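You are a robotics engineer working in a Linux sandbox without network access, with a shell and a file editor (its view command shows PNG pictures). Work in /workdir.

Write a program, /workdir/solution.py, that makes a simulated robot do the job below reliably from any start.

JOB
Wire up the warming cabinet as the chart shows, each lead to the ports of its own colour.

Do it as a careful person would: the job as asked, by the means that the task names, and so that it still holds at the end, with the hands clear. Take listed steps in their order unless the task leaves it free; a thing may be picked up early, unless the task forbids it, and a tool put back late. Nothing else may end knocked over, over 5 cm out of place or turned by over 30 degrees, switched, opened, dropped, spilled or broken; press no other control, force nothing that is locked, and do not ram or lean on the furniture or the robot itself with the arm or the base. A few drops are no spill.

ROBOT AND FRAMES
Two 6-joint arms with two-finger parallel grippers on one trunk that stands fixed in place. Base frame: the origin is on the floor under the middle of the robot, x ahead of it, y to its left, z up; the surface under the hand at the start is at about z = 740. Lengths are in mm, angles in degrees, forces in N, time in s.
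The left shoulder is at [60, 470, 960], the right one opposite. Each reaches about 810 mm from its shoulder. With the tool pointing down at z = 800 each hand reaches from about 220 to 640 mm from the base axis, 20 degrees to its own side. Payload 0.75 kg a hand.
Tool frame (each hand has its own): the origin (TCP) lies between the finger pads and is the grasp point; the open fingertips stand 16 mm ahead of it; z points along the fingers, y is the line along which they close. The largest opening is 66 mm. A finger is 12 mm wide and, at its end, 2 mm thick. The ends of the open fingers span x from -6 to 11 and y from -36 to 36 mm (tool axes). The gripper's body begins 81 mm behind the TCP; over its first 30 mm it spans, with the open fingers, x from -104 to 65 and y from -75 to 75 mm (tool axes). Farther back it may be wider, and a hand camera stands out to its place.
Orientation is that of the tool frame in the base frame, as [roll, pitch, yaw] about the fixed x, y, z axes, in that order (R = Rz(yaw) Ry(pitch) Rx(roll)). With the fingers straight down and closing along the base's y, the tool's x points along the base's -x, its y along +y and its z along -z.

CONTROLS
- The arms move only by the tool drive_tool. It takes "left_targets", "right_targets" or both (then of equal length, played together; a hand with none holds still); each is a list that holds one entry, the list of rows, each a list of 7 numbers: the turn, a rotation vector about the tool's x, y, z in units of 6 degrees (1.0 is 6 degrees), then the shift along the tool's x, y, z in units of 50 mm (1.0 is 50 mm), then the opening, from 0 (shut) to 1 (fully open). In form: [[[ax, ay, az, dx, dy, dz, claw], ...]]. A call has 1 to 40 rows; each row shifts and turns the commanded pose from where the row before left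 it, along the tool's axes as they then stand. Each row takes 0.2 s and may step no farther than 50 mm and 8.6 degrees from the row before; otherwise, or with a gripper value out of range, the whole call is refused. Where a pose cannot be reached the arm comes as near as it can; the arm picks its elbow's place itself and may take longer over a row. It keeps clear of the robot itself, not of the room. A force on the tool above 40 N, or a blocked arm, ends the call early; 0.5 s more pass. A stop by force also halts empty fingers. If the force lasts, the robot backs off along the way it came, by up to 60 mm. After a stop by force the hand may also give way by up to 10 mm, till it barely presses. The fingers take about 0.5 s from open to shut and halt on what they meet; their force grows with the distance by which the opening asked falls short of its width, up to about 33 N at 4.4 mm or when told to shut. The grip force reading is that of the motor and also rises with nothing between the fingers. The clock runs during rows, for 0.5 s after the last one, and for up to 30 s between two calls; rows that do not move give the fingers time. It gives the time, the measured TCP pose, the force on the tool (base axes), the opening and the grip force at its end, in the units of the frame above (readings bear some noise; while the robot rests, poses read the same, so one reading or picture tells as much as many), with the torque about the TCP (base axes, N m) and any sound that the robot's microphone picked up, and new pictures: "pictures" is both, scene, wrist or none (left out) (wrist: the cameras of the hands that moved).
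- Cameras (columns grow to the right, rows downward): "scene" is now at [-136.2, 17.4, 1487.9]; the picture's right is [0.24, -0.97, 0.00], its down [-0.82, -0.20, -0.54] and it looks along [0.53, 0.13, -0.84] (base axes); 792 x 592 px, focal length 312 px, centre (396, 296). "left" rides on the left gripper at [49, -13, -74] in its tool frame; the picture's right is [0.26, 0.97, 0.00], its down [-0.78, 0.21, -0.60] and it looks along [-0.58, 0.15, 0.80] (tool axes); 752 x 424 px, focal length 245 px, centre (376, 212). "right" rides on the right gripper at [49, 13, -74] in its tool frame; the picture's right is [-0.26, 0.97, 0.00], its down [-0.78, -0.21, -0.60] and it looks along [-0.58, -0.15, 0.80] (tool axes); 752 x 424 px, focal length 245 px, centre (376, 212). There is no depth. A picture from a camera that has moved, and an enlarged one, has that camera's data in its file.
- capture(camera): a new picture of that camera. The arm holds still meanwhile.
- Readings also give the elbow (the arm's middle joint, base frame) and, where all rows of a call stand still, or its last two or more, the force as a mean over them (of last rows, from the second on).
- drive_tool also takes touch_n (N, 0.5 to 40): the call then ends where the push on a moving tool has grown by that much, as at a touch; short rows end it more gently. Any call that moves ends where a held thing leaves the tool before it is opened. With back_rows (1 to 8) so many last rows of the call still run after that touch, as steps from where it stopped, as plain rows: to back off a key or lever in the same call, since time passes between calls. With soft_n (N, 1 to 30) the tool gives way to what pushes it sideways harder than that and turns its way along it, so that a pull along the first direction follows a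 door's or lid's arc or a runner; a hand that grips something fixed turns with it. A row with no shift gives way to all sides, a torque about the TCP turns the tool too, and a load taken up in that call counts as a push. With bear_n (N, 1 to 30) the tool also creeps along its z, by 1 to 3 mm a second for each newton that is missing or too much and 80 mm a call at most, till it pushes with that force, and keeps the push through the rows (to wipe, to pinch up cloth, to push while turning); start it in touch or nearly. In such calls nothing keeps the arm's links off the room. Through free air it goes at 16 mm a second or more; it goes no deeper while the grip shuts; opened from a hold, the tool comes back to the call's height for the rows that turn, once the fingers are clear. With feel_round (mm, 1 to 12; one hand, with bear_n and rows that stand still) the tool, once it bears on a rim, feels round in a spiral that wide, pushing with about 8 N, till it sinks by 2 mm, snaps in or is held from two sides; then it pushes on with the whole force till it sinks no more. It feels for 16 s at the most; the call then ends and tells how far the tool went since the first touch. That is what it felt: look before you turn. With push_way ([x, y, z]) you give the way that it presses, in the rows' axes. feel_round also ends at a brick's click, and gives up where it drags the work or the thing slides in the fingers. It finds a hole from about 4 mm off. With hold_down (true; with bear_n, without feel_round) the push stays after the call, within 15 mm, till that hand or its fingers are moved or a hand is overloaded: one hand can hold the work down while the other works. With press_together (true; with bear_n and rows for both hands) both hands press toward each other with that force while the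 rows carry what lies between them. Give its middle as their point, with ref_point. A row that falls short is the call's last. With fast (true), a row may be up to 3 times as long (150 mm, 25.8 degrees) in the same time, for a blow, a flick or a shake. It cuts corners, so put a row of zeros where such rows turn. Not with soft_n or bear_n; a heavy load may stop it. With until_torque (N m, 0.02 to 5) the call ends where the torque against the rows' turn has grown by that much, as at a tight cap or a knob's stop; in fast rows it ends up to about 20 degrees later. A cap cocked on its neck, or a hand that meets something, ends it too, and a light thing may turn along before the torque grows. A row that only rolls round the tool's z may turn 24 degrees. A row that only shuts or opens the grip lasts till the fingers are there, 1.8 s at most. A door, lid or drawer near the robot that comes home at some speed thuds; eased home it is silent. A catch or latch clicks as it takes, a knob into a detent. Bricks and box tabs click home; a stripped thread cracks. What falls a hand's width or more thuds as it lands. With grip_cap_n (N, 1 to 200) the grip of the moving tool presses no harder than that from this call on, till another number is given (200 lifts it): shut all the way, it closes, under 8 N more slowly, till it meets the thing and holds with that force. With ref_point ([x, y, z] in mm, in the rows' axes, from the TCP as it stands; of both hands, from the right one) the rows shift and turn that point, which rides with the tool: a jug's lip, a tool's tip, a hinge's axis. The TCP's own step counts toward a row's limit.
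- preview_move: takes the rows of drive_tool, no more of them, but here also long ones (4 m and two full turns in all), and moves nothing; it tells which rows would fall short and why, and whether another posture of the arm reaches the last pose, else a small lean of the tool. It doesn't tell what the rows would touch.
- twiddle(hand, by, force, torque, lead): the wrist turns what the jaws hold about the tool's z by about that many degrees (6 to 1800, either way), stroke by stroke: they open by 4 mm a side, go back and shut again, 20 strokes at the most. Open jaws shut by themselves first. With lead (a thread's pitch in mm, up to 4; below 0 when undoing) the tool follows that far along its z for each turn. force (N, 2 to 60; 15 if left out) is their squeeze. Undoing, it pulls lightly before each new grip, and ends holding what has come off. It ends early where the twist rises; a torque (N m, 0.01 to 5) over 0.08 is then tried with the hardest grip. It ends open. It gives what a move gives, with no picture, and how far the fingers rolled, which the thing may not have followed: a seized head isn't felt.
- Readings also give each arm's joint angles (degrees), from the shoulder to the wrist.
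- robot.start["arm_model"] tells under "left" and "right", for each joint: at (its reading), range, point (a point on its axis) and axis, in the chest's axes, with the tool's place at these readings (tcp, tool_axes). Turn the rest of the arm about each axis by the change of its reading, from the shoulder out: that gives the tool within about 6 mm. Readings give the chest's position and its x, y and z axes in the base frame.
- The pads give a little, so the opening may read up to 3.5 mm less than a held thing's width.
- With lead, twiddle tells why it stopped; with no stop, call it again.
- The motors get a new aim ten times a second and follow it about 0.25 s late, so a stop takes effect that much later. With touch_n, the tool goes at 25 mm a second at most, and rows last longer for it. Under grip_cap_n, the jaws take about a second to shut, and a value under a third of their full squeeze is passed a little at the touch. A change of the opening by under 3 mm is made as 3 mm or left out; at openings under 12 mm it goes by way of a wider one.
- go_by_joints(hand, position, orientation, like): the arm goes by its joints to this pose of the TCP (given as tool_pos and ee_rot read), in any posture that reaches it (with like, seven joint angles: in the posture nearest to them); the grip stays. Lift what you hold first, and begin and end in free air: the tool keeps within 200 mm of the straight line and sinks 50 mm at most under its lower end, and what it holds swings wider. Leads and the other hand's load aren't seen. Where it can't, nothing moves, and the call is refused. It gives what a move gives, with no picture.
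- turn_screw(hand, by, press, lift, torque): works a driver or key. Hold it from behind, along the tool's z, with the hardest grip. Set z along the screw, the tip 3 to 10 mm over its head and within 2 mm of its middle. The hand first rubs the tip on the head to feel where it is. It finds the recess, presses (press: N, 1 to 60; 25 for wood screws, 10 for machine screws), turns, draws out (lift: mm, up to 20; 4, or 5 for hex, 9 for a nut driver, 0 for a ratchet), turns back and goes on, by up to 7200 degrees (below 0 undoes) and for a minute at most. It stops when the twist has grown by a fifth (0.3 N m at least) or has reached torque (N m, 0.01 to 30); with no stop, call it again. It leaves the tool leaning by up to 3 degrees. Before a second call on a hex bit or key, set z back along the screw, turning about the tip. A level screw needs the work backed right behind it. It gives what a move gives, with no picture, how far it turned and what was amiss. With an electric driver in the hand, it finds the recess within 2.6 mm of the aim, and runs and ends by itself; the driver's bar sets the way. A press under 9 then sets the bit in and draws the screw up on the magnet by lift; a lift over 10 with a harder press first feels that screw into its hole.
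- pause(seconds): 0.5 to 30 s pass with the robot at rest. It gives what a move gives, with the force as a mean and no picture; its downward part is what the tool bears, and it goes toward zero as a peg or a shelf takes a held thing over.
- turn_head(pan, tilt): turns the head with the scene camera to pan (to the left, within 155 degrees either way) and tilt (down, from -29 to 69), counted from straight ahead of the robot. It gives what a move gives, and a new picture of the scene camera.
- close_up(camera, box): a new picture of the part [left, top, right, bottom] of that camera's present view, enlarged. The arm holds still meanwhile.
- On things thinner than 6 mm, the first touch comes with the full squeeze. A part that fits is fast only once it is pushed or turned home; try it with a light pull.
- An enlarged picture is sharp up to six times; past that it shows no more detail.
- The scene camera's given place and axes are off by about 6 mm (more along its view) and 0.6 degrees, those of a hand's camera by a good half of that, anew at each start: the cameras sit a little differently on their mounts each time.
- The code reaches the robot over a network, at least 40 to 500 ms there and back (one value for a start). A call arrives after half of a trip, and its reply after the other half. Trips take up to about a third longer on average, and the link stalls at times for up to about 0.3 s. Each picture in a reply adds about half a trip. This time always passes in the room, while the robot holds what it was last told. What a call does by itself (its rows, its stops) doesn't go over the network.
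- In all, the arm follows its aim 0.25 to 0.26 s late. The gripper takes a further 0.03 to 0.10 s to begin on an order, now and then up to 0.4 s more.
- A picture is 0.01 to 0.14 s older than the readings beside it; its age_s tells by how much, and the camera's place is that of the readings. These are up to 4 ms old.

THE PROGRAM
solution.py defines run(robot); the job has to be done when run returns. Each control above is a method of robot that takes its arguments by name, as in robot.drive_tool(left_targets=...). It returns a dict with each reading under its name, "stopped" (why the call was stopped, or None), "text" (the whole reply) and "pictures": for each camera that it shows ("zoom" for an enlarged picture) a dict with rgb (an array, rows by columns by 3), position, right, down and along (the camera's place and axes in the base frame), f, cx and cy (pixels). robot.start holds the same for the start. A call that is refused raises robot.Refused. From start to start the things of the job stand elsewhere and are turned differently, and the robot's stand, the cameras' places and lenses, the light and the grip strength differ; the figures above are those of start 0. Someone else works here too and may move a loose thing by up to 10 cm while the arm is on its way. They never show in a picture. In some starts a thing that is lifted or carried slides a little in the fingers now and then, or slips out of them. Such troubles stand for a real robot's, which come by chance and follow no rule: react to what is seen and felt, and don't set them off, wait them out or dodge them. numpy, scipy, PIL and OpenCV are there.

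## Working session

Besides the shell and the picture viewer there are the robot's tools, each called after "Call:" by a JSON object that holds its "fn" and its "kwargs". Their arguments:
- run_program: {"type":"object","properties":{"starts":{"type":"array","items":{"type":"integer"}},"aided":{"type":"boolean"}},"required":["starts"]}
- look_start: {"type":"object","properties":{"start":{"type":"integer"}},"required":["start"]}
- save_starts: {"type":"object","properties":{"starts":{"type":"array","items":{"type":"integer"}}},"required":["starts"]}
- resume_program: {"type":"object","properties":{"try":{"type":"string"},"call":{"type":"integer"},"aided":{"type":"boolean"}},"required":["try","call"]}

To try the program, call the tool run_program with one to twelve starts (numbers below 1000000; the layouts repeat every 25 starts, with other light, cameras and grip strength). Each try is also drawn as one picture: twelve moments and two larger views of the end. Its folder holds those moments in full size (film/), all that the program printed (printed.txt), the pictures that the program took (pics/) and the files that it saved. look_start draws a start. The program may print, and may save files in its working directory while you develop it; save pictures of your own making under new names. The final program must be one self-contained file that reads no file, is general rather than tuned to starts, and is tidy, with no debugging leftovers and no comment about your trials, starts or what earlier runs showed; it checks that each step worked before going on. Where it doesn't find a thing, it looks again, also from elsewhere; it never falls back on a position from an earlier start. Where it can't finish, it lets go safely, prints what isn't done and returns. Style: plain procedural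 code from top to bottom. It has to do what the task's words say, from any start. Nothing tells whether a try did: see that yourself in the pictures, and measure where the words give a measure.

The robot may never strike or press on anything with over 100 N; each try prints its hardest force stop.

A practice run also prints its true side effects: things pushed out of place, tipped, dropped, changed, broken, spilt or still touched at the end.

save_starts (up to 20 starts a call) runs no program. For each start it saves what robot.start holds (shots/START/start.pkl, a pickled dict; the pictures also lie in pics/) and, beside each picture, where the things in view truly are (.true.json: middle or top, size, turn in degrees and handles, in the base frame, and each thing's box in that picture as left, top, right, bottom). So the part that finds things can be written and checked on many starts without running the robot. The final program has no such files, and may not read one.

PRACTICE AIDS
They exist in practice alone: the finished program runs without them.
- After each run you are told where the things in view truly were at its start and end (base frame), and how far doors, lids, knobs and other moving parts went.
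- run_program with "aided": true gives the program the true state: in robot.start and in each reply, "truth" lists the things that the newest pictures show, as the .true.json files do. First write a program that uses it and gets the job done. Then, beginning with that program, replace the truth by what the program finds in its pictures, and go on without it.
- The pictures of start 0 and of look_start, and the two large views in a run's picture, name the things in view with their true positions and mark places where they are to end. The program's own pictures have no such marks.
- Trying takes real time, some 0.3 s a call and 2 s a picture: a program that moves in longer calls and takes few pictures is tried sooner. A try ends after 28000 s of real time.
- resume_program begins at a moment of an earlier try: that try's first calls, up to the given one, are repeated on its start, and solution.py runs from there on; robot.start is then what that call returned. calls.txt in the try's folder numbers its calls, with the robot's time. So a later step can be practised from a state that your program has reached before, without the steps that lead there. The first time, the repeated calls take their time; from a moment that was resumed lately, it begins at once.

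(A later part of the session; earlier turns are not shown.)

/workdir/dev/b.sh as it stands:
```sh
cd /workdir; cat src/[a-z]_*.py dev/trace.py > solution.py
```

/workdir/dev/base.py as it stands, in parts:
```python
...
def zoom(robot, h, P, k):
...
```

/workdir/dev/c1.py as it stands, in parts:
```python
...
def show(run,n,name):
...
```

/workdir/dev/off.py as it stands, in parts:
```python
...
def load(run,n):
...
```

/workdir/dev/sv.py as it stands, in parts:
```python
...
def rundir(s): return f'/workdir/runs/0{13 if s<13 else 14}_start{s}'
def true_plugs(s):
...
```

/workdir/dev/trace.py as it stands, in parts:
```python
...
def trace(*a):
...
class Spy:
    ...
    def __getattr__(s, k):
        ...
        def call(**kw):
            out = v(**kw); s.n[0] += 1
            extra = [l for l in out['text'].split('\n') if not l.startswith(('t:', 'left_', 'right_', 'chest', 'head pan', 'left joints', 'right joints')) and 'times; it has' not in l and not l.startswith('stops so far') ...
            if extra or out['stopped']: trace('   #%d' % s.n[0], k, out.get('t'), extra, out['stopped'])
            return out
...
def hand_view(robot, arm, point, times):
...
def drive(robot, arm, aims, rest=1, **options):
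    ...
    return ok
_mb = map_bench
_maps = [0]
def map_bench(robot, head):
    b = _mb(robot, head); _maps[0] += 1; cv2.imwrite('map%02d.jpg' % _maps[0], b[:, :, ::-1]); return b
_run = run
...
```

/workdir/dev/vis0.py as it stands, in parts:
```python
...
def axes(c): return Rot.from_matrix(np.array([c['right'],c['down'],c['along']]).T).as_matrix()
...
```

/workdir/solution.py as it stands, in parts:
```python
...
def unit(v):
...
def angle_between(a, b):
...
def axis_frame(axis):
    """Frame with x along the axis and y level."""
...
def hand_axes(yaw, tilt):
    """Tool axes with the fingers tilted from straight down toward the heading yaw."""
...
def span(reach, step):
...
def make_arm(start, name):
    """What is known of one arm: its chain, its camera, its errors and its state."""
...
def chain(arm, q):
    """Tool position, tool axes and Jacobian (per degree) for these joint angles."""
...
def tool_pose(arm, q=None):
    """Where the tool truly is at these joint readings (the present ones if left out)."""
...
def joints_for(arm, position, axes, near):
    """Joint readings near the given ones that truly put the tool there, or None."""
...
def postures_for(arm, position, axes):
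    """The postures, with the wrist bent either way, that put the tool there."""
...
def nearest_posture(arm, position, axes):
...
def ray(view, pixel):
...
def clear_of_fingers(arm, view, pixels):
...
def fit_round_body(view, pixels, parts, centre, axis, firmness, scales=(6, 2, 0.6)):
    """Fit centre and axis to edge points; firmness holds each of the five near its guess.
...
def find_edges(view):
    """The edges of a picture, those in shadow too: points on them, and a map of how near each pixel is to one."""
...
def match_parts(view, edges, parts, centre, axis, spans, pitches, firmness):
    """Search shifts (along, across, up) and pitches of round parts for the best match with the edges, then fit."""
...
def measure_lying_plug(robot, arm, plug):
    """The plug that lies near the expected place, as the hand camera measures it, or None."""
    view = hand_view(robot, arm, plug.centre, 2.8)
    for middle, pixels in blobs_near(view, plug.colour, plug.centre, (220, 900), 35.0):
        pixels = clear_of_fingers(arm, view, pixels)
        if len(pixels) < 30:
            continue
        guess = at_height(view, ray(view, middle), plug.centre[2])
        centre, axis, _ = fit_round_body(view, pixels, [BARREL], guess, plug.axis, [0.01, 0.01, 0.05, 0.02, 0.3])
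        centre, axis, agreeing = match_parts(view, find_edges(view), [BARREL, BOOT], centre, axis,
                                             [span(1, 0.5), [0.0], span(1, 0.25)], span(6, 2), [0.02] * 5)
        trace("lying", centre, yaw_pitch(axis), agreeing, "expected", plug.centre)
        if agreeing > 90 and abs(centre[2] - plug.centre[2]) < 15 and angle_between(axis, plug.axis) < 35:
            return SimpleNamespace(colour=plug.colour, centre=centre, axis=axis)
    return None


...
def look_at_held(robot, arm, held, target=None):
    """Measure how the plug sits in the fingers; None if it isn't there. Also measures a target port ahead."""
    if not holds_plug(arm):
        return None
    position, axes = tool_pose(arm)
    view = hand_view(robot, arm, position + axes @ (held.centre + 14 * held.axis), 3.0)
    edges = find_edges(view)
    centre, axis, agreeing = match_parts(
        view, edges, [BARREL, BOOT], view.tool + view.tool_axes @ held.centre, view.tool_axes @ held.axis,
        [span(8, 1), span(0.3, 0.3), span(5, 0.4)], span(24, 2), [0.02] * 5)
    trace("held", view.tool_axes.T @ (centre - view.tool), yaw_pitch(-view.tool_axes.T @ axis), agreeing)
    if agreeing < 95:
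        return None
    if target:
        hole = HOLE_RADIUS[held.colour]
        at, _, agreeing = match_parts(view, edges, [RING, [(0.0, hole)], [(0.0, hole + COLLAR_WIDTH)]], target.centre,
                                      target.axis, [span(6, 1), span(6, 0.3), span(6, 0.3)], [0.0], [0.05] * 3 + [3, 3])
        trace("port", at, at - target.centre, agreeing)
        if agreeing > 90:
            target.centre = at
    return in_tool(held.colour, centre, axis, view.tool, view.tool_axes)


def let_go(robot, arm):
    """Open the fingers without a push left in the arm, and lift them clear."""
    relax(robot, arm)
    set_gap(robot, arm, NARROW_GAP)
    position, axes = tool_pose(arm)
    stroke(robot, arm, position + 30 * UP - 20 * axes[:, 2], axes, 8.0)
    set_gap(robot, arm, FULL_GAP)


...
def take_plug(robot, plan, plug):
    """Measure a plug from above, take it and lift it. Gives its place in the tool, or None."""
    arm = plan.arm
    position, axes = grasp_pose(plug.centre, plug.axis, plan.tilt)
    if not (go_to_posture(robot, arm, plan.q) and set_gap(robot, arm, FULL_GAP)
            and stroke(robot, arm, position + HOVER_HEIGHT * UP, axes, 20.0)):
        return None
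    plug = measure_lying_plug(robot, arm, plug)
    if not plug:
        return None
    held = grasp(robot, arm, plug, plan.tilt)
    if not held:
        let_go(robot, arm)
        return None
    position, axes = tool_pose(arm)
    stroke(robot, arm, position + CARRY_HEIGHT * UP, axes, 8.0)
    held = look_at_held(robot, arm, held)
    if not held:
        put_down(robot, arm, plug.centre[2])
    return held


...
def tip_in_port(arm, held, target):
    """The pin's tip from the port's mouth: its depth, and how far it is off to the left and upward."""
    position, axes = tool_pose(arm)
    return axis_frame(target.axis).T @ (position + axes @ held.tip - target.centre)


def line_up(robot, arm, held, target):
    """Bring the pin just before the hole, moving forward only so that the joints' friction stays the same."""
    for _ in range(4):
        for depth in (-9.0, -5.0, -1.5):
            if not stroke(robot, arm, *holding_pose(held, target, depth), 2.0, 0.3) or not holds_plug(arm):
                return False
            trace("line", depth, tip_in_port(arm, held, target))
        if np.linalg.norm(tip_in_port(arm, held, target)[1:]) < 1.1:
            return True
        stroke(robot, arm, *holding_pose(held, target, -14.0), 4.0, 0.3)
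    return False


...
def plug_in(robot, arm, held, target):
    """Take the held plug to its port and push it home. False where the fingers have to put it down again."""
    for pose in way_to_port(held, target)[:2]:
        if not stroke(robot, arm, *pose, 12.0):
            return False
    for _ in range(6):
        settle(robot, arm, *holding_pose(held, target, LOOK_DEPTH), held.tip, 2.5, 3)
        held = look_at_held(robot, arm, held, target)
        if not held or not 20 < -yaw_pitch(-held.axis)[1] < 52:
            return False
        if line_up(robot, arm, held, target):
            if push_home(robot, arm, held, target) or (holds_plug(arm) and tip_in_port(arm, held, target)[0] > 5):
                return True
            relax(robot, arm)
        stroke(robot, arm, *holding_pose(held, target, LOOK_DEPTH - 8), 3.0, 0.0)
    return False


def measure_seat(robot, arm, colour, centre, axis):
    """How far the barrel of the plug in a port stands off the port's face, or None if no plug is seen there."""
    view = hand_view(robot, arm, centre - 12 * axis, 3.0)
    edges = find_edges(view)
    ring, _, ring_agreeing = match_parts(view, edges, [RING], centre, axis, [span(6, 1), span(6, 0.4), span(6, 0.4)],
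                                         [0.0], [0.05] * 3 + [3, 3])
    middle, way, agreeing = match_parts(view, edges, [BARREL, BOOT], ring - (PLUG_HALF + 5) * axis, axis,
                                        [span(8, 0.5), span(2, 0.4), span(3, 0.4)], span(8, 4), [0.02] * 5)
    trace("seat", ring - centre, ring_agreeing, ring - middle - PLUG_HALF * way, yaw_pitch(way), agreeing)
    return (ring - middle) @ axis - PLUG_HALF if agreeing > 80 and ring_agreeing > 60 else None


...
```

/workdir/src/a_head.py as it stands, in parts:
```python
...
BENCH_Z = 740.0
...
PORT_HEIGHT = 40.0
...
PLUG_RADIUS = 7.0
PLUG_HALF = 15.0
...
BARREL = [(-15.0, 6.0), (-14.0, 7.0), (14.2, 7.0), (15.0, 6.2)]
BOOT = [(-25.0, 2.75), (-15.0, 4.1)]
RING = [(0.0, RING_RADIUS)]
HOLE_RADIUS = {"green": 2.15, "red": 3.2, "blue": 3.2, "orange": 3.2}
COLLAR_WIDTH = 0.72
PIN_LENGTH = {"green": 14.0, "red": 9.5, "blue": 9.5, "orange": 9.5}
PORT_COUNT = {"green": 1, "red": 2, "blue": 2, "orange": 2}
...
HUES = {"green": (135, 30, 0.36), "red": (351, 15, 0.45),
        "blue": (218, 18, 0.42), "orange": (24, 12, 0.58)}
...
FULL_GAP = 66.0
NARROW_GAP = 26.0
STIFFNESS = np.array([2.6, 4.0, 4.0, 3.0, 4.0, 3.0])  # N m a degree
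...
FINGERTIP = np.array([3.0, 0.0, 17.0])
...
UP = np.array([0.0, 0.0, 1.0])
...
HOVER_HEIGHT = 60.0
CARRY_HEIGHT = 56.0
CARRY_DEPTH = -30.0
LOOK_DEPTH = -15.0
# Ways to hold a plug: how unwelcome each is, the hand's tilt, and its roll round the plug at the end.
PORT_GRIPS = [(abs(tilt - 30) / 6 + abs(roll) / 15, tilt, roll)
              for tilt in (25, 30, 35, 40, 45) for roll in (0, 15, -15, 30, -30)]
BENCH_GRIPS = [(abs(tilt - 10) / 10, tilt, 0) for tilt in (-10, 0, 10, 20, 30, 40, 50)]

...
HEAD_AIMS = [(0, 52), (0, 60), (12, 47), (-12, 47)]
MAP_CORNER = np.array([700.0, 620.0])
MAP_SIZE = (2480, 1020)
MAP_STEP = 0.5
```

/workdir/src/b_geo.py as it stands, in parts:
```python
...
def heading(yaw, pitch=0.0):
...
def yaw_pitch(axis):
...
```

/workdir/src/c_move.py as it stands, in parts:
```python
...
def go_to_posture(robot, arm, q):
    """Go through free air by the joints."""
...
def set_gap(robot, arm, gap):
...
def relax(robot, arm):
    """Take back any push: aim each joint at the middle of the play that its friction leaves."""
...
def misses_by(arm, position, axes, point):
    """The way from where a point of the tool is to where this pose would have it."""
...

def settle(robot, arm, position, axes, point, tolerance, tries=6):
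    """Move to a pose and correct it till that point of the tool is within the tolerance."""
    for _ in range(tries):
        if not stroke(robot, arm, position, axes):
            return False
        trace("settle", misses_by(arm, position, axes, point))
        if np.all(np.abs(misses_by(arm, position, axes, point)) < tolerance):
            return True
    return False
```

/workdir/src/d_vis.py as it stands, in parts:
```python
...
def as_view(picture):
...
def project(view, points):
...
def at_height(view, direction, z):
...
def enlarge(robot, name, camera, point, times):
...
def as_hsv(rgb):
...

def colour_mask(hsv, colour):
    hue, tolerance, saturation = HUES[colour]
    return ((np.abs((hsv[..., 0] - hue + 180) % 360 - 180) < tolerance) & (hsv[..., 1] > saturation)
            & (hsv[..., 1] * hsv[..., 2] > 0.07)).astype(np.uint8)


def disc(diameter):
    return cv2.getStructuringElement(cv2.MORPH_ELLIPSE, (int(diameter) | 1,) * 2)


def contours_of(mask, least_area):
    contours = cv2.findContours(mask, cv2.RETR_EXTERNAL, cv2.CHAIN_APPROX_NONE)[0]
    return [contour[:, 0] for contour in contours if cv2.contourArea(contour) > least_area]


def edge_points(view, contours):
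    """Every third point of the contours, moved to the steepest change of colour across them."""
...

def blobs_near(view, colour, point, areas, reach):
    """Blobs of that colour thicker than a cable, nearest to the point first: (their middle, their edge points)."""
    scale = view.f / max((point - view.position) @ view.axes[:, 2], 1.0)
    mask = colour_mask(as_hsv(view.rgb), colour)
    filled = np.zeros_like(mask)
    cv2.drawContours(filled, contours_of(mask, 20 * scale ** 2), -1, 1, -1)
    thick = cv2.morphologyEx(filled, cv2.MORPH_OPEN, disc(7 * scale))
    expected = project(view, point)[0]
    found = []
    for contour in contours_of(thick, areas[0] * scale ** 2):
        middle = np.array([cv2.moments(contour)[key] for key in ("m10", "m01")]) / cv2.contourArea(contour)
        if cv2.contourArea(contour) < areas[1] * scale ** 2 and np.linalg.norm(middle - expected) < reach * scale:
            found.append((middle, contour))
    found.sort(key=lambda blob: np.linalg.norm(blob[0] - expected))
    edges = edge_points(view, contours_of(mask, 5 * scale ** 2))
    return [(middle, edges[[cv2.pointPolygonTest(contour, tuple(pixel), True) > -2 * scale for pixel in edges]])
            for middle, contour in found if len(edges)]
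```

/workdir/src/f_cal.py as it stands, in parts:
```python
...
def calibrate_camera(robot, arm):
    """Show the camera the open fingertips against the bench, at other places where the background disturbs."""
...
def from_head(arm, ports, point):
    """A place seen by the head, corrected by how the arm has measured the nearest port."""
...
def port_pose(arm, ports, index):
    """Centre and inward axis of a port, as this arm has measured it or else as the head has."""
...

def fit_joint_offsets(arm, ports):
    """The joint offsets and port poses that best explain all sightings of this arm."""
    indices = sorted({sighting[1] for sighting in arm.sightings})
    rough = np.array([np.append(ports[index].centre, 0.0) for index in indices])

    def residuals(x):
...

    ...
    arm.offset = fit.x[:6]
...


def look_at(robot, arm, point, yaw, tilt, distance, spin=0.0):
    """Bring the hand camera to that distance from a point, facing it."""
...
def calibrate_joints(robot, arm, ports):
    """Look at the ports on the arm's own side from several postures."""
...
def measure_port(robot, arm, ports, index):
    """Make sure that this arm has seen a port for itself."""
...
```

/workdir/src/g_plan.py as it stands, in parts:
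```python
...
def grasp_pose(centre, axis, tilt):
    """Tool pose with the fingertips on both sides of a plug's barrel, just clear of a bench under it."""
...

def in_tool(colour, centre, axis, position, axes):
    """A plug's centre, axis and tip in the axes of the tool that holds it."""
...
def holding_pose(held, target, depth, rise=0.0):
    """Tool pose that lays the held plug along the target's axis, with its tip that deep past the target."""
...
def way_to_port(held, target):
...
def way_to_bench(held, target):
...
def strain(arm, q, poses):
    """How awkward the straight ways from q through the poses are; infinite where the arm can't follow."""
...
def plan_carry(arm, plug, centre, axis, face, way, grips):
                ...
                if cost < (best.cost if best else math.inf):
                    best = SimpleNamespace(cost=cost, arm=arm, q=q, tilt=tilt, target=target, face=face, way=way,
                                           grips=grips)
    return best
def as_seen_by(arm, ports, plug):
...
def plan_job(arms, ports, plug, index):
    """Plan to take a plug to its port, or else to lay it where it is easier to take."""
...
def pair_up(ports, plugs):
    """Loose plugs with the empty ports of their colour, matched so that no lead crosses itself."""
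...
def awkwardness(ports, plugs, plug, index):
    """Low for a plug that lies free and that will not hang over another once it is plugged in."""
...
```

```bash
cd /workdir && python3 - <<'EOF'
def sub(p, old, new, n=1):
    s=open(p).read(); assert s.count(old)>=1, (p, old); open(p,'w').write(s.replace(old,new) if n==0 else s.replace(old,new,n))
def cut(p, a, b, new):
    s=open(p).read(); i=s.index(a); j=s.index(b,i) if b else len(s); open(p,'w').write(s[:i]+new+s[j:])

# ---- vision
cut('src/d_vis.py','def blobs_near',None,'''def thick_blobs(masks, colour, scale, areas):
    """Middle and contour of each blob of a colour that is thicker than a cable; scale is pixels a mm.

    A ring counts with its hole, and a plug with any cable that crosses it."""
    coloured = cv2.dilate(sum(masks.values()), disc(1.5 * scale))
    solid = masks[colour] | cv2.morphologyEx(masks[colour], cv2.MORPH_CLOSE, disc(7 * scale)) & coloured
    for hole in contours_of(1 - solid, 0, cv2.RETR_LIST):
        if cv2.contourArea(hole) < 90 * scale ** 2:
            cv2.drawContours(solid, [hole], -1, 1, -1)
    for contour in contours_of(cv2.morphologyEx(solid, cv2.MORPH_OPEN, disc(9 * scale)), areas[0] * scale ** 2):
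        moments = cv2.moments(contour)
        if moments["m00"] < areas[1] * scale ** 2:
            yield np.array([moments["m10"], moments["m01"]]) / moments["m00"], contour


def blobs_near(view, colour, point, areas, reach):
    """Middle and edge points of the thick blobs of a colour within reach of a point, the nearest first."""
    scale = view.f / max((point - view.position) @ view.axes[:, 2], 30.0)
    masks = colour_masks(as_hsv(view.rgb))
    edges = edge_points(view, contours_of(masks[colour], 5 * scale ** 2))
    expected = project(view, point)[0]
    found = []
    for middle, contour in thick_blobs(masks, colour, scale, areas):
        near = [cv2.pointPolygonTest(contour, tuple(pixel), True) > -2 * scale for pixel in edges]
        if np.linalg.norm(middle - expected) < reach * scale and any(near):
            found.append((middle, edges[near]))
    return sorted(found, key=lambda blob: np.linalg.norm(blob[0] - expected))


''')
cut('src/d_vis.py','def colour_mask','def disc','''def colour_masks(hsv):
    vivid = hsv[..., 1] * hsv[..., 2] > 0.07
    return {colour: ((np.abs((hsv[..., 0] - hue + 180) % 360 - 180) < tolerance) & (hsv[..., 1] > saturation)
                     & vivid).astype(np.uint8) for colour, (hue, tolerance, saturation) in HUES.items()}


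''')
sub('src/d_vis.py','''def contours_of(mask, least_area):
    contours = cv2.findContours(mask, cv2.RETR_EXTERNAL,''','''def contours_of(mask, least_area, kind=cv2.RETR_EXTERNAL):
    contours = cv2.findContours(mask, kind,''')

# ---- survey
open('src/e_survey.py','w').write('''# ------------------------------------------------------ the map of the bench

def head_views(robot, head):
    return [enlarge(robot, "scene", head, np.array([390.0, y, BENCH_Z]), 1250 / head.f) for y in (380.0, -380.0, 0.0)]


def map_bench(views):
    """Pictures merged into a view from above, true at the height of a lying plug's axis."""
    bench = np.zeros((MAP_SIZE[1], MAP_SIZE[0], 3), np.uint8)
    corners = np.array([[0, 0], [1, 0], [1, 1], [0, 1]], np.float32) * 200 + np.float32([MAP_SIZE[0] / 2, 400])
    for view in views:
        pixels = project(view, [from_map(corner) for corner in corners]).astype(np.float32) - 0.5
        bench = cv2.warpPerspective(view.rgb, cv2.getPerspectiveTransform(pixels, corners), MAP_SIZE,
                                    dst=bench, borderMode=cv2.BORDER_TRANSPARENT)
    return bench


def from_map(pixel):
    return np.append(MAP_CORNER - MAP_STEP * np.asarray(pixel)[::-1], BENCH_Z + PLUG_RADIUS)


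def map_values(picture, points):
    pixels = np.rint((MAP_CORNER - np.atleast_2d(points)[:, :2]) / MAP_STEP).astype(int)
    return picture[np.clip(pixels[:, 0], 0, MAP_SIZE[1] - 1), np.clip(pixels[:, 1], 0, MAP_SIZE[0] - 1)]


def lying_plug(colour, centre, contour, light, coloured):
    """A plug on the map, with its axis from the black boot to the pin and the share of cables beside it."""
    moments = cv2.moments(contour)
    yaw = 0.5 * math.degrees(math.atan2(2 * moments["mu11"], moments["mu02"] - moments["mu20"]))
    along, across = heading(yaw), heading(yaw + 90)
    ends = [np.sort(map_values(light, [centre + way * out * along + side * across
                                       for out in range(17, 27) for side in range(-5, 6)]))[:40].mean()
            for way in (1, -1)]
    beside = [centre + ahead * along + way * out * across
              for ahead in range(-12, 13) for out in range(11, 21) for way in (1, -1)]
    return SimpleNamespace(colour=colour, centre=centre, axis=along if ends[1] < ends[0] else -along,
                           clutter=map_values(coloured, beside).mean())


def survey(views):
    """The empty ports, from left to right, and the plugs that these pictures from one place show."""
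    hsv = as_hsv(map_bench(views))
    near_bench = hsv[500:850, :, 2]
    light = hsv[..., 2] / np.median(near_bench[near_bench > 0])
    masks = colour_masks(hsv)
    ports, plugs = [], []
    for colour, mask in masks.items():
        for middle, contour in thick_blobs(masks, colour, 1 / MAP_STEP, (200, 900)):
            centre = from_map(middle)
            rim = np.array([from_map(pixel) for pixel in contour[::3]])
            around = np.median(map_values(light, centre + 1.3 * (rim - centre)))
            if around < 0.5 and map_values(mask, centre)[0] == 0:
                place = at_height(views[0], centre - views[0].position, BENCH_Z + PORT_HEIGHT)
                ports.append(SimpleNamespace(colour=colour, centre=place, filled=False, tries=0))
            elif 0.4 < around < 1.35:
                plugs.append(lying_plug(colour, centre, contour, light, sum(masks.values())))
    return sorted(ports, key=lambda port: -port.centre[1]), plugs


''')
EOF
cat dev/sv.py; sed -n 1,200p dev/t9.py
```

```text
exec(open('/workdir/dev/off.py').read())
import json
def rundir(s): return f'/workdir/runs/0{13 if s<13 else 14}_start{s}'
def true_plugs(s):
    out={}
    for f in glob.glob(f'/workdir/shots/{s}/pics/*.true.json'):
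        d=json.load(open(f)); d=d['things'] if isinstance(d,dict) else d
        for t in d:
            if t['name'].endswith('plug'): out[(t['name'].split()[0],tuple(t['centre']))]=t['yaw']+90
    return out
if __name__=='__main__':
  for s in range(1,25):
    head,ports,plugs=pickle.load(open(rundir(s)+'/survey.pkl','rb'))
    ports.sort(key=lambda p:-p.centre[1])
    T=true_plugs(s); err=[];ye=[]
    for p in plugs:
        k=min((k for k in T if k[0]==p.colour),key=lambda k:np.linalg.norm(p.centre-k[1]))
        err.append(np.linalg.norm(p.centre-k[1])); ye.append(abs((yaw_pitch(p.axis)[0]-T[k]+180)%360-180))
    print(s,' '.join('%s%d,%d'%(p.colour[0],*p.centre[:2]) for p in ports),'|',len(plugs),'err %.0f yaw %.0f'%(max(err),max(ye)))
def run(robot):
    robot = Spy(robot)
    L, R = [make_arm(robot.start, name) for name in ("left", "right")]
    trace(L.limits.T, R.limits.T)
    park(robot, L); park(robot, R)
    ax = hand_axes(0, 30)
    way = ax.T @ [1., 0, 0]
    def go(d, n=1, **kw):
        rows = [[0, 0, 0, *(way * d / n / 50), 0.2]] * n + [[0, 0, 0, 0, 0, 0, 0.2]]
        r = robot.r.drive_tool(left_targets=[np.array(rows, float).tolist()], **kw)
        return np.array(r['left_tool_pos']), r['stopped']
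    for name, d, n, kw in (('plain', 3, 1, {}), ('plain8', 3, 8, {}), ('tiny', 0.3, 1, {}), ('still', 0, 1, {}), ('touch', 3, 3, dict(touch_n=30)), ('soft', 3, 3, dict(soft_n=30)),
                           ('bear', 0, 1, dict(bear_n=3, push_way=way.tolist()))):
        go_to_posture(robot, L, nearest_posture(L, np.array([380., 100, 920]), ax))
        go(20, 4)
        P = [go(d, n, **kw) for k in range(14 if name != 'bear' else 8)]
        s = P[-1][1]; P = np.array([p[0] for p in P])
        trace(name, 'dx', np.diff(P[:, 0]), s); trace('   y', P[:, 1] - P[:, 1].mean()); trace('   z', P[:, 2] - P[:, 2].mean())
```

```bash
cd /workdir && ls runs/013_start1/pics runs/018_start2/pics | head -50 | tr '\n' ' '; cat runs/013_start1/pics/*zoom.json | head -c 900
```

```text
runs/013_start1/pics: 000_left.json 000_left.png 000_right.json 000_right.png 000_scene.json 000_scene.png 003_scene.json 003_scene.png 004_zoom.json 004_zoom.png 005_zoom.json 005_zoom.png 006_zoom.json 006_zoom.png  runs/018_start2/pics: 000_left.json 000_left.png 000_right.json 000_right.png 000_scene.json 000_scene.png 003_zoom.json 003_zoom.png 008_zoom.json 008_zoom.png 010_scene.json 010_scene.png 011_zoom.json 011_zoom.png 012_zoom.json 012_zoom.png 013_zoom.json 013_zoom.png 016_zoom.json 016_zoom.png 020_zoom.json 020_zoom.png 023_zoom.json 023_zoom.png 027_zoom.json 027_zoom.png 030_zoom.json 030_zoom.png 034_zoom.json 034_zoom.png 040_zoom.json 040_zoom.png 043_zoom.json {"position": [-128.4, -0.1, 1494.8], "right": [-0.0004, -1.0, 0.0], "down": [-0.789, 0.0003, -0.6145], "along": [0.6145, -0.0002, -0.789], "f": 1249.8, "cx": 916.2, "cy": 221.0, "age_s": 0.049}{"position": [-128.4, -0.1, 1494.8], "right": [-0.0004, -1.0, 0.0], "down": [-0.789, 0.0003, -0.6145], "along": [0.6145, -0.0002, -0.789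], "f": 1249.8, "cx": -123.2, "cy": 221.3, "age_s": 0.034}{"position": [-128.4, -0.1, 1494.8], "right": [-0.0004, -1.0, 0.0], "down": [-0.789, 0.0003, -0.6145], "along": [0.6145, -0.0002, -0.789], "f": 1249.5, "cx": 396.3, "cy": 221.0, "age_s": 0.025}
```

```bash
cd /workdir && cat > dev/sv2.py <<'EOF'
exec(open('/workdir/dev/sv.py').read().split("if __name__")[0])
def head_sets(run):
    V=[]
    for f in sorted(glob.glob(run+'/pics/*zoom.json')):
        d=json.load(open(f))
        if d['position'][2]>1400:
            d['rgb']=cv2.imread(f[:-5]+'.png')[:,:,::-1].copy(); V.append(as_view(d))
    return [V[i:i+3] for i in range(0,len(V),3)]
if __name__=='__main__':
  if len(sys.argv)==1:
   for s in range(1,25):
    ports,plugs=survey(head_sets(rundir(s))[-1])
    face=np.median([p.centre[0] for p in ports]); n=len(plugs); plugs=[p for p in plugs if p.centre[0]<face-8]
    T=true_plugs(s); err=[];ye=[]
    for p in plugs:
        k=min((k for k in T if k[0]==p.colour),key=lambda k:np.linalg.norm(p.centre-k[1]))
        err.append(np.linalg.norm(p.centre-k[1])); ye.append(abs((yaw_pitch(p.axis)[0]-T[k]+180)%360-180))
    print(s,''.join(p.colour[0] for p in ports),'|',n,len(plugs),'err %.0f yaw %.0f'%(max(err),max(ye)),'clutter %.2f'%max(p.clutter for p in plugs))
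  else:
   for run in sorted(glob.glob('/workdir/runs/'+sys.argv[1]+'*')):
    out=[];face=None
    for V in head_sets(run):
        ports,plugs=survey(V); face=face or np.median([p.centre[0] for p in ports])
        out.append(''.join(p.colour[0] for p in ports)+'/'+''.join(p.colour[0] if p.centre[0]<face-8 else '' for p in plugs))
    print(run[-11:],' '.join(out[:12]))
EOF
python3 dev/sv2.py; python3 dev/sv2.py 018
```

```text
1 rrobgob | 7 7 err 24 yaw 3 clutter 0.24
2 rrobgob | 7 7 err 11 yaw 2 clutter 0.00
3 rrobgob | 7 7 err 10 yaw 2 clutter 0.03
4 rrobgob | 7 7 err 13 yaw 2 clutter 0.00
5 rrobgob | 8 7 err 17 yaw 3 clutter 0.00
6 rrobgob | 7 7 err 12 yaw 3 clutter 0.00
7 rrobgob | 7 7 err 24 yaw 3 clutter 0.00
8 rrobgob | 7 7 err 11 yaw 3 clutter 0.00
9 rrobgob | 7 7 err 7 yaw 3 clutter 0.00
10 rrobgob | 7 7 err 7 yaw 1 clutter 0.00
11 rrobgob | 7 7 err 9 yaw 3 clutter 0.00
12 rrobgob | 7 7 err 11 yaw 4 clutter 0.11
13 rrobgob | 7 7 err 10 yaw 3 clutter 0.00
14 rrobgob | 8 7 err 12 yaw 4 clutter 0.00
15 rrobgob | 7 7 err 17 yaw 2 clutter 0.00
16 rrobgob | 7 7 err 5 yaw 3 clutter 0.00
17 rrobgob | 7 7 err 14 yaw 2 clutter 0.00
18 rrobgob | 7 7 err 4 yaw 2 clutter 0.00
19 rrobgob | 7 7 err 16 yaw 3 clutter 0.00
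20 rrobgob | 7 7 err 5 yaw 3 clutter 0.02
21 rrobgob | 7 7 err 10 yaw 4 clutter 0.07
22 rrobgob | 7 7 err 4 yaw 2 clutter 0.19
23 rrobgob | 7 7 err 25 yaw 4 clutter 0.00
24 rrobgob | 7 7 err 16 yaw 2 clutter 0.00
/018_start1 rrobgob/grrbboo rrobgob/grrbboo rrobgob/grrbboo rrobgob/grrbboo rrobgob/grrbboo rrobgob/grrbboo rrobgb/grrbbo rrobg/grrbo rrobg/grrbo rrobg/grrbo rrobg/grrbo rrobg/grrbo
/018_start2 rrobgob/grrbboo rrobgob/grrbboo rrobgo/grrboo rrobo/rrboo robo/rboo obo/boo ob/bo o/o /
/018_start3 rrobgob/grrbboo rrobgob/grrbboo robgob/grbboo robob/rbboo rbob/rbbo bob/bbo bob/bbo bob/bbo ob/bo ob/bo ob/bo ob/bo
/018_start4 rrobgob/grrbboo rrobgob/grrbboo rrobob/rrbboo rrobo/rrboo robo/rboo rbo/rbo bo/bo b/b /
/018_start5 rrobgob/grrbboo rrobgob/grrbboo robgob/grbboo robob/rbboo roob/rboo rob/rbo ob/bo ob/bo ob/bo ob/bo ob/bo ob/bo
/018_start6 rrobgob/grrbboo rrobgob/grrbboo robgob/grbboo robob/rbboo roob/rboo rob/rbo ob/bo b/b /
```

```bash
cd /workdir && cat > src/h_hand.py <<'EOF'
# --------------------------------------------------------- handling a plug

def measure_lying_plug(robot, arm, plug):
    """The plug that lies near the expected place, as the hand camera measures it, or None."""
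    view = hand_view(robot, arm, plug.centre, 2.8)
    for middle, pixels in blobs_near(view, plug.colour, plug.centre, (220, 900), 35.0):
        pixels = clear_of_fingers(arm, view, pixels)
        if len(pixels) < 30:
            continue
        guess = at_height(view, ray(view, middle), plug.centre[2])
        centre, axis, _ = fit_round_body(view, pixels, [BARREL], guess, plug.axis, [0.01, 0.01, 0.05, 0.02, 0.3])
        centre, axis, agreeing = match_parts(view, find_edges(view), [BARREL, BOOT], centre, axis,
                                             [span(1, 0.5), [0.0], span(1, 0.25)], span(6, 2), [0.02] * 5)
        trace("lying", centre, yaw_pitch(axis), agreeing, "expected", plug.centre)
        if agreeing > 90 and abs(centre[2] - plug.centre[2]) < 15 and angle_between(axis, plug.axis) < 35:
            return SimpleNamespace(colour=plug.colour, centre=centre, axis=axis)
    return None


def holds_plug(arm):
    return arm.opening == 0 and 10.5 < arm.gap < 14.5


def grasp(robot, arm, plug, tilt, gap):
    """Come down on a plug with the fingers that far apart and close them. Gives its place in the tool, or None."""
    position, axes = grasp_pose(plug.centre, plug.axis, tilt)
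    set_gap(robot, arm, gap)
    for height, tolerance in ((18.0, 2.0), (0.0, [2.0, 2.0, 1.3])):
        settle(robot, arm, position + height * UP, axes, FINGERTIP, tolerance)
        if np.abs(misses_by(arm, position + height * UP, axes, FINGERTIP)).max() > 3.0:
            return None
    set_gap(robot, arm, 0.0)
    trace("grasp", arm.gap, arm.force)
    if not holds_plug(arm):
        return None
    held = in_tool(plug.colour, plug.centre, plug.axis, *tool_pose(arm))
    return in_tool(plug.colour, held.centre * [1, 0, 1], unit(held.axis * [1, 0, 1]), np.zeros(3), np.eye(3))


def look_at_held(robot, arm, held, target=None):
    """Measure how the plug sits in the fingers; None if it isn't there. Also measures a target port ahead."""
    if not holds_plug(arm):
        return None
    position, axes = tool_pose(arm)
    view = hand_view(robot, arm, position + axes @ (held.centre + 14 * held.axis), 3.0)
    edges = find_edges(view)
    centre, axis, agreeing = match_parts(
        view, edges, [BARREL, BOOT], view.tool + view.tool_axes @ held.centre, view.tool_axes @ held.axis,
        [span(8, 1), span(0.3, 0.3), span(5, 0.4)], span(24, 2), [0.02] * 5)
    trace("held", view.tool_axes.T @ (centre - view.tool), yaw_pitch(-view.tool_axes.T @ axis), agreeing)
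    if agreeing < 95:
        return None
    if target:
        hole = HOLE_RADIUS[held.colour]
        at, _, agreeing = match_parts(view, edges, [RING, [(0.0, hole)], [(0.0, hole + COLLAR_WIDTH)]], target.centre,
                                      target.axis, [span(6, 1), span(6, 0.3), span(6, 0.3)], [0.0], [0.05] * 3 + [3, 3])
        trace("port", at, at - target.centre, agreeing)
        if agreeing > 90:
            target.centre = at
    return in_tool(held.colour, centre, axis, view.tool, view.tool_axes)


def fit_to_plug_in(held):
    """The barrel has to stand out ahead of the fingers, and the hand has to lean back from the port."""
    stands_out = (held.centre - FINGERTIP) @ held.axis + PLUG_HALF
    return stands_out > 5.5 and 20 < -yaw_pitch(-held.axis)[1] < 52


def let_go(robot, arm):
    """Open the fingers without a push left in the arm, and lift them clear."""
    relax(robot, arm)
    set_gap(robot, arm, NARROW_GAPS[0])
    stroke(robot, arm, *stand_off(*tool_pose(arm)), 8.0)
    set_gap(robot, arm, FULL_GAP)


def put_down(robot, arm, plug_height):
    """Draw back from the boxes, lower whatever the fingers still hold to the bench and let go."""
    position, axes = tool_pose(arm)
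    position[0] = max(position[0] - 35, min(position[0], 310.0))
    if arm.gap > 1.5:
        stroke(robot, arm, position, axes, 5.0)
    position[2] = plug_height - PLUG_RADIUS + 5 - (axes @ FINGERTIP)[2]
    if arm.gap > 1.5:
        stroke(robot, arm, position, axes, 5.0)
    let_go(robot, arm)


def take_plug(robot, plan, plug, gap):
    """Measure a plug from above, take it and lift it. Gives its place in the tool, or None."""
    arm = plan.arm
    position, axes = grasp_pose(plug.centre, plug.axis, plan.tilt)
    hover = HOVER_HEIGHT - 1.5 * max(0.0, plan.tilt - 30)
    if not (go_to_posture(robot, arm, plan.q) and set_gap(robot, arm, FULL_GAP)
            and stroke(robot, arm, position + hover * UP, axes, 20.0)):
        return None
    plug = measure_lying_plug(robot, arm, plug)
    if not plug:
        return None
    held = grasp(robot, arm, plug, plan.tilt, gap)
    if not held:
        let_go(robot, arm)
        return None
    position, axes = tool_pose(arm)
    stroke(robot, arm, position + CARRY_HEIGHT * UP, axes, 8.0)
    held = look_at_held(robot, arm, held)
    if not held:
        put_down(robot, arm, plug.centre[2])
    return held


# ------------------------------------------------------------- plugging in

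def tip_in_port(arm, held, target):
    """The pin's tip from the port's mouth: its depth, and how far it is off to the left and upward."""
    position, axes = tool_pose(arm)
    return axis_frame(target.axis).T @ (position + axes @ held.tip - target.centre)


def line_up(robot, arm, held, target):
    """Bring the pin just before the hole, moving forward only so that the joints' friction stays the same."""
    for tolerance in (1.1, 1.1, 1.3, 1.5):
        for depth in (-9.0, -5.0, -1.5):
            if not stroke(robot, arm, *holding_pose(held, target, depth), 2.0, 0.3) or not holds_plug(arm):
                return False
            trace("line", depth, tip_in_port(arm, held, target))
        if np.linalg.norm(tip_in_port(arm, held, target)[1:]) < tolerance:
            return True
        stroke(robot, arm, *holding_pose(held, target, -14.0), 4.0, 0.3)
    return False


def push_home(robot, arm, held, target, stride):
    """Push in strides till the plug is heard to snap in. The aim leans against the way that the soft arm gives.

    While the pin is still outside the hole, the strides stay short and the push light."""
    aimed, push = tip_in_port(arm, held, target)[0], 0.0
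    for _ in range(24):
        depth = tip_in_port(arm, held, target)[0]
        ahead = depth + (stride if depth > 3.0 else 2.5)
        here, there = (joints_for(arm, *holding_pose(held, target, at), arm.q) for at in (aimed, ahead))
        if here is None or there is None or push > (5.0 if depth < 1.3 else 30.0):
            return False
        more = max(aimed - depth, -push)
        _, axes, jacobian = chain(arm, arm.q + arm.offset)
        lever = np.cross(axes @ held.tip, target.axis)
        torques = (np.degrees(jacobian[:3].T @ target.axis) + jacobian[3:].T @ lever) / 1000
        step = there - here + more * torques / STIFFNESS
        aimed, push = ahead, push + more
        moved = drive(robot, arm, [arm.aim + share * step for share in (0.5, 1.0)])
        trace("push", push, tip_in_port(arm, held, target), arm.force, arm.gap)
        if "snap" in arm.reply["text"] or "click" in arm.reply["text"]:
            return True
        if not moved or not holds_plug(arm) or depth > PIN_LENGTH[held.colour] + 3:
            return False
    return False


def plug_in(robot, arm, held, target):
    """Take the held plug to its port and push it home. False where the fingers have to put it down again."""
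    for pose in way_to_port(held, target)[:2]:
        if not stroke(robot, arm, *pose, 12.0):
            return False
    for stride in STRIDES:
        settle(robot, arm, *holding_pose(held, target, LOOK_DEPTH), held.tip, 2.5)
        held = look_at_held(robot, arm, held, target)
        if not held or not fit_to_plug_in(held):
            return False
        if line_up(robot, arm, held, target):
            if push_home(robot, arm, held, target, stride):
                return True
            relax(robot, arm)
        stroke(robot, arm, *holding_pose(held, target, LOOK_DEPTH - 8), 3.0, 0.0)
    return False


def measure_seat(robot, arm, colour, target):
    """How far the barrel of the plug in a port stands off the port's face, or None if no plug is seen there."""
    distance = np.linalg.norm(target.centre - tool_pose(arm)[0]) + 75
    view = hand_view(robot, arm, target.centre - 12 * target.axis, np.clip(distance / 40, 3.0, 6.0))
    edges = find_edges(view)
    ring, _, ring_agreeing = match_parts(view, edges, [RING], target.centre, target.axis,
                                         [[0.0], span(8, 0.3), span(10, 0.3)], [0.0], [3, 0.05, 0.05, 3, 3])
    middle, _, agreeing = match_parts(view, edges, [BARREL, BOOT], ring - (PLUG_HALF + 4) * target.axis, target.axis,
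                                      [span(6, 0.3), span(0.6, 0.3), span(0.6, 0.3)], span(4, 2), [0.02, 1, 1, 0.3, 0.3])
    column, row = np.clip(project(view, middle)[0].astype(int), 0, np.array(view.rgb.shape[1::-1]) - 1)
    trace("seat", ring - target.centre, ring_agreeing, ring - middle, agreeing, colour_masks(as_hsv(view.rgb))[colour][row, column])
    if ring_agreeing < 60 or agreeing < 90 or not colour_masks(as_hsv(view.rgb))[colour][row, column]:
        return None
    target.centre = ring
    return (ring - middle) @ target.axis - PLUG_HALF


def push_again(robot, arm, colour, target):
    """Take hold of a plug that stands part way out of its port and push it home."""
    position, axes = stand_off(*grasp_pose(target.centre - PLUG_HALF * target.axis, target.axis, 35))
    postures = [q for q in postures_for(arm, position + 80 * UP, axes)
                if strain(arm, q, [(position - 30 * UP, axes)]) < math.inf]
    if not (postures and go_to_posture(robot, arm, postures[0]) and stroke(robot, arm, position, axes, 20.0)):
        return
    gap = measure_seat(robot, arm, colour, target)
    if gap is not None and gap > SEATED_GAP:
        plug = SimpleNamespace(colour=colour, centre=target.centre - (PLUG_HALF + gap) * target.axis, axis=target.axis)
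        held = grasp(robot, arm, plug, 35, NARROW_GAPS[0])
        if held:
            push_home(robot, arm, held, target, STRIDES[-1])
        let_go(robot, arm)


EOF
cat > src/i_main.py <<'EOF'
# ----------------------------------------------------------------- the job

def find_ports(robot):
    """Aim the head till it shows all ports. Gives its view and the ports from left to right, or None for these."""
    for pan, tilt in HEAD_AIMS:
        head = as_view(robot.turn_head(pan=pan, tilt=tilt)["pictures"]["scene"])
        ports = survey(head_views(robot, head))[0]
        if all(sum(port.colour == colour for port in ports) == count for colour, count in PORT_COUNT.items()):
            return head, ports
    return head, None


def on_bench(ports, plugs):
    face = np.median([port.centre[0] for port in ports])
    return [plug for plug in plugs if plug.centre[0] < face - 8]


def search_with_hands(robot, arms, ports):
    """Look over the bench with the hand cameras till one shows a plug for an empty port."""
    middle = np.mean([port.centre for port in ports], axis=0) - [110.0, 0.0, PORT_HEIGHT]
    for arm in arms:
        for y in (0.0, 140.0, 280.0, 420.0):
            point = middle + [0.0, y * arm.side, 0.0]
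            if look_at(robot, arm, point, 0, -15, 270.0):
                plugs = survey([hand_view(robot, arm, point, 1.6)])[1]
                for plug in plugs:
                    plug.centre = 2 * plug.centre - from_head(arm, ports, plug.centre)
                if pair_up(ports, on_bench(ports, plugs)):
                    park(robot, arm)
                    return on_bench(ports, plugs)
        park(robot, arm)
    return []


def find_loose_plugs(robot, head, arms, ports):
    """The plugs on the bench. A port that shows its hole counts as empty again."""
    empty, plugs = survey(head_views(robot, head))
    for port in ports:
        if any(np.linalg.norm(port.centre - other.centre) < 10 for other in empty):
            port.filled = False
    plugs = on_bench(ports, plugs)
    if pair_up(ports, plugs) or all(port.filled for port in ports):
        return plugs
    return search_with_hands(robot, arms, ports)


def move_plug(robot, arms, ports, plug, index):
    """One try at taking a plug to its port."""
    port = ports[index]
    gap = NARROW_GAPS[(port.tries + (plug.clutter > 0.1)) % len(NARROW_GAPS)]
    plan = plan_job(arms, ports, plug, index)
    port.tries += 1
    if plan and index not in plan.arm.ports:
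        measure_port(robot, plan.arm, ports, index)
        park(robot, plan.arm)
        plan = plan_job([plan.arm], ports, plug, index)
    if not plan:
        trace("NOPLAN", port.colour, index, plug)
        return
    trace("PLAN", port.colour, index, plan.arm.name, plan.tilt, plan.target.roll, plan.cost, plan.q, plan.way.__name__, "call", robot.n[0])
    arm, plug = plan.arm, as_seen_by(plan.arm, ports, plug)
    held = take_plug(robot, plan, plug, gap)
    if held and plan.way is way_to_bench:
        for pose in way_to_bench(held, plan.target):
            stroke(robot, arm, *pose, 8.0)
        let_go(robot, arm)
    elif held and plug_in(robot, arm, held, plan.target):
        let_go(robot, arm)
        port.filled = True
    elif held:
        put_down(robot, arm, plug.centre[2])
    trace("RESULT", port.colour, index, port.filled)
    park(robot, arm)


def inspect_ports(robot, arms, ports):
    """Look at every port from near by, and push home a plug that stands out. Gives the ports seen to be right."""
    seated = []
    for arm in arms:
        for index, port in enumerate(ports):
            if arm is not max(arms, key=lambda other: (index in other.ports, other.side * port.centre[1])):
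                continue
            centre, axis = port_pose(arm, ports, index)
            target, gap = SimpleNamespace(centre=centre, axis=axis, roll=0), None
            for yaw, tilt in ((0, 5), (-25, 5), (20, 15)):
                if gap is None and look_at(robot, arm, centre, yaw * arm.side, tilt, 225.0):
                    gap = measure_seat(robot, arm, port.colour, target)
            port.filled = port.filled or gap is not None
            if gap is not None and gap > SEATED_GAP:
                push_again(robot, arm, port.colour, target)
                park(robot, arm)
            elif gap is not None:
                seated.append(port)
        park(robot, arm)
    return seated


def run(robot):
    arms = []
    for name in ("left", "right"):
        arm = make_arm(robot.start, name)
        if calibrate_camera(robot, arm):
            arms.append(arm)
        park(robot, arm)
    head, ports = find_ports(robot)
    if not ports:
        print("Not done: the ports were not found, so no lead is plugged in.")
        return
    arms = [arm for arm in arms if calibrate_joints(robot, arm, ports)]
    seated, inspections = [], 0
    for _ in range(40):
        plugs = find_loose_plugs(robot, head, arms, ports)
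        pairs = pair_up(ports, plugs)
        if pairs:
            move_plug(robot, arms, ports, *min(pairs, key=lambda pair: awkwardness(ports, plugs, *pair)))
            continue
        seated, inspections = inspect_ports(robot, arms, ports), inspections + 1
        if len(seated) == len(ports) or inspections == 3:
            break
    missing = [port.colour for port in ports if not any(port is other for other in seated)]
    if missing:
        print("Not done: no plug was seen to be home in these ports: " + ", ".join(missing))
    else:
        print("All plugs are home in the ports of their colour.")
EOF
python3 - <<'EOF'
def sub(p, old, new, n=1):
    s=open(p).read(); assert s.count(old)>=1, (p, old); open(p,'w').write(s.replace(old,new,n))
sub('/workdir/src/a_head.py','NARROW_GAP = 26.0','NARROW_GAPS = [25.0, 20.0]')
sub('/workdir/src/a_head.py','LOOK_DEPTH = -15.0\n','LOOK_DEPTH = -15.0\n# How far each push reaches ahead, try by try, and the widest gap that a seated barrel shows.\nSTRIDES = [2.5, 2.5, 4.0, 4.0, 7.0, 7.0]\nSEATED_GAP = 2.4\n')
sub('/workdir/src/c_move.py','def settle(robot, arm, position, axes, point, tolerance, tries=6):\n    """Move to a pose and correct it till that point of the tool is within the tolerance."""\n    for _ in range(tries):','def settle(robot, arm, position, axes, point, tolerance):\n    """Move to a pose and correct it, a few times at most, till that point of the tool is within the tolerance."""\n    for _ in range(4):')
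s=open('/workdir/src/c_move.py').read()
i=s.index('        if not stroke(robot, arm, position, axes):')
s=s[:i]+'''        moved = stroke(robot, arm, position, axes)
        trace("settle", misses_by(arm, position, axes, point))
        if not moved or np.all(np.abs(misses_by(arm, position, axes, point)) < tolerance):
            return


def park(robot, arm):
    """Take a hand up and to its side, out of the head camera's view of the bench."""
    position, axes = tool_pose(arm)
    place = np.array([320.0, 470.0 * arm.side, 1050.0])
    if position[2] < 870:
        for x in (max(position[0] - 45, min(position[0], 310.0)), position[0]):
            if stroke(robot, arm, np.array([x, position[1], 890.0]), axes, 20.0):
                break
    if np.linalg.norm(position - place) > 30:
        go_to_posture(robot, arm, nearest_posture(arm, place, hand_axes(0, 0)))


'''
open('/workdir/src/c_move.py','w').write(s)
sub('/workdir/src/g_plan.py','''way=way,
                                           grips=grips)''','way=way)')
sub('/workdir/src/g_plan.py','target=target, face=face, way=way)','target=target, way=way)')
sub('/workdir/src/g_plan.py','def in_tool(','''def stand_off(position, axes):
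    """The pose in which the fingers are just clear of a plug that they held."""
    return position + 30 * UP - 20 * axes[:, 2], axes


def in_tool(''')
sub('/workdir/src/f_cal.py','''                fit_joint_offsets(arm, ports)
    return views >= 4''','''                fit_joint_offsets(arm, ports)
    park(robot, arm)
    return views >= 3''')
sub('/workdir/dev/trace.py','''            out = v(**kw); s.n[0] += 1
''','''            try: out = v(**kw)
            except s.r.Refused as e:
                trace('   #%d' % s.n[0], k, 'REFUSED', str(e)[:300]); raise
            s.n[0] += 1
''')
sub('/workdir/dev/trace.py','''def map_bench(robot, head):
    b = _mb(robot, head);''','''def map_bench(views):
    b = _mb(views);''')
sub('/workdir/dev/trace.py','''_mb = map_bench''','''_lj = line_of_joints
_st = stroke
def stroke(robot, arm, position, axes, step=10.0, learn=0.4):
    if _lj(arm, arm.q, position, axes, step) is None: trace('   #%d' % robot.n[0], 'NO IK', arm.q, position)
    return _st(robot, arm, position, axes, step, learn)
_mb = map_bench''')
EOF
sh dev/b.sh; python3 -m pyflakes solution.py; tail -c 300 src/h_hand.py | cat -A | tail -3
```

```text
        let_go(robot, arm)$
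$
$
python3.13: No module named pyflakes
```

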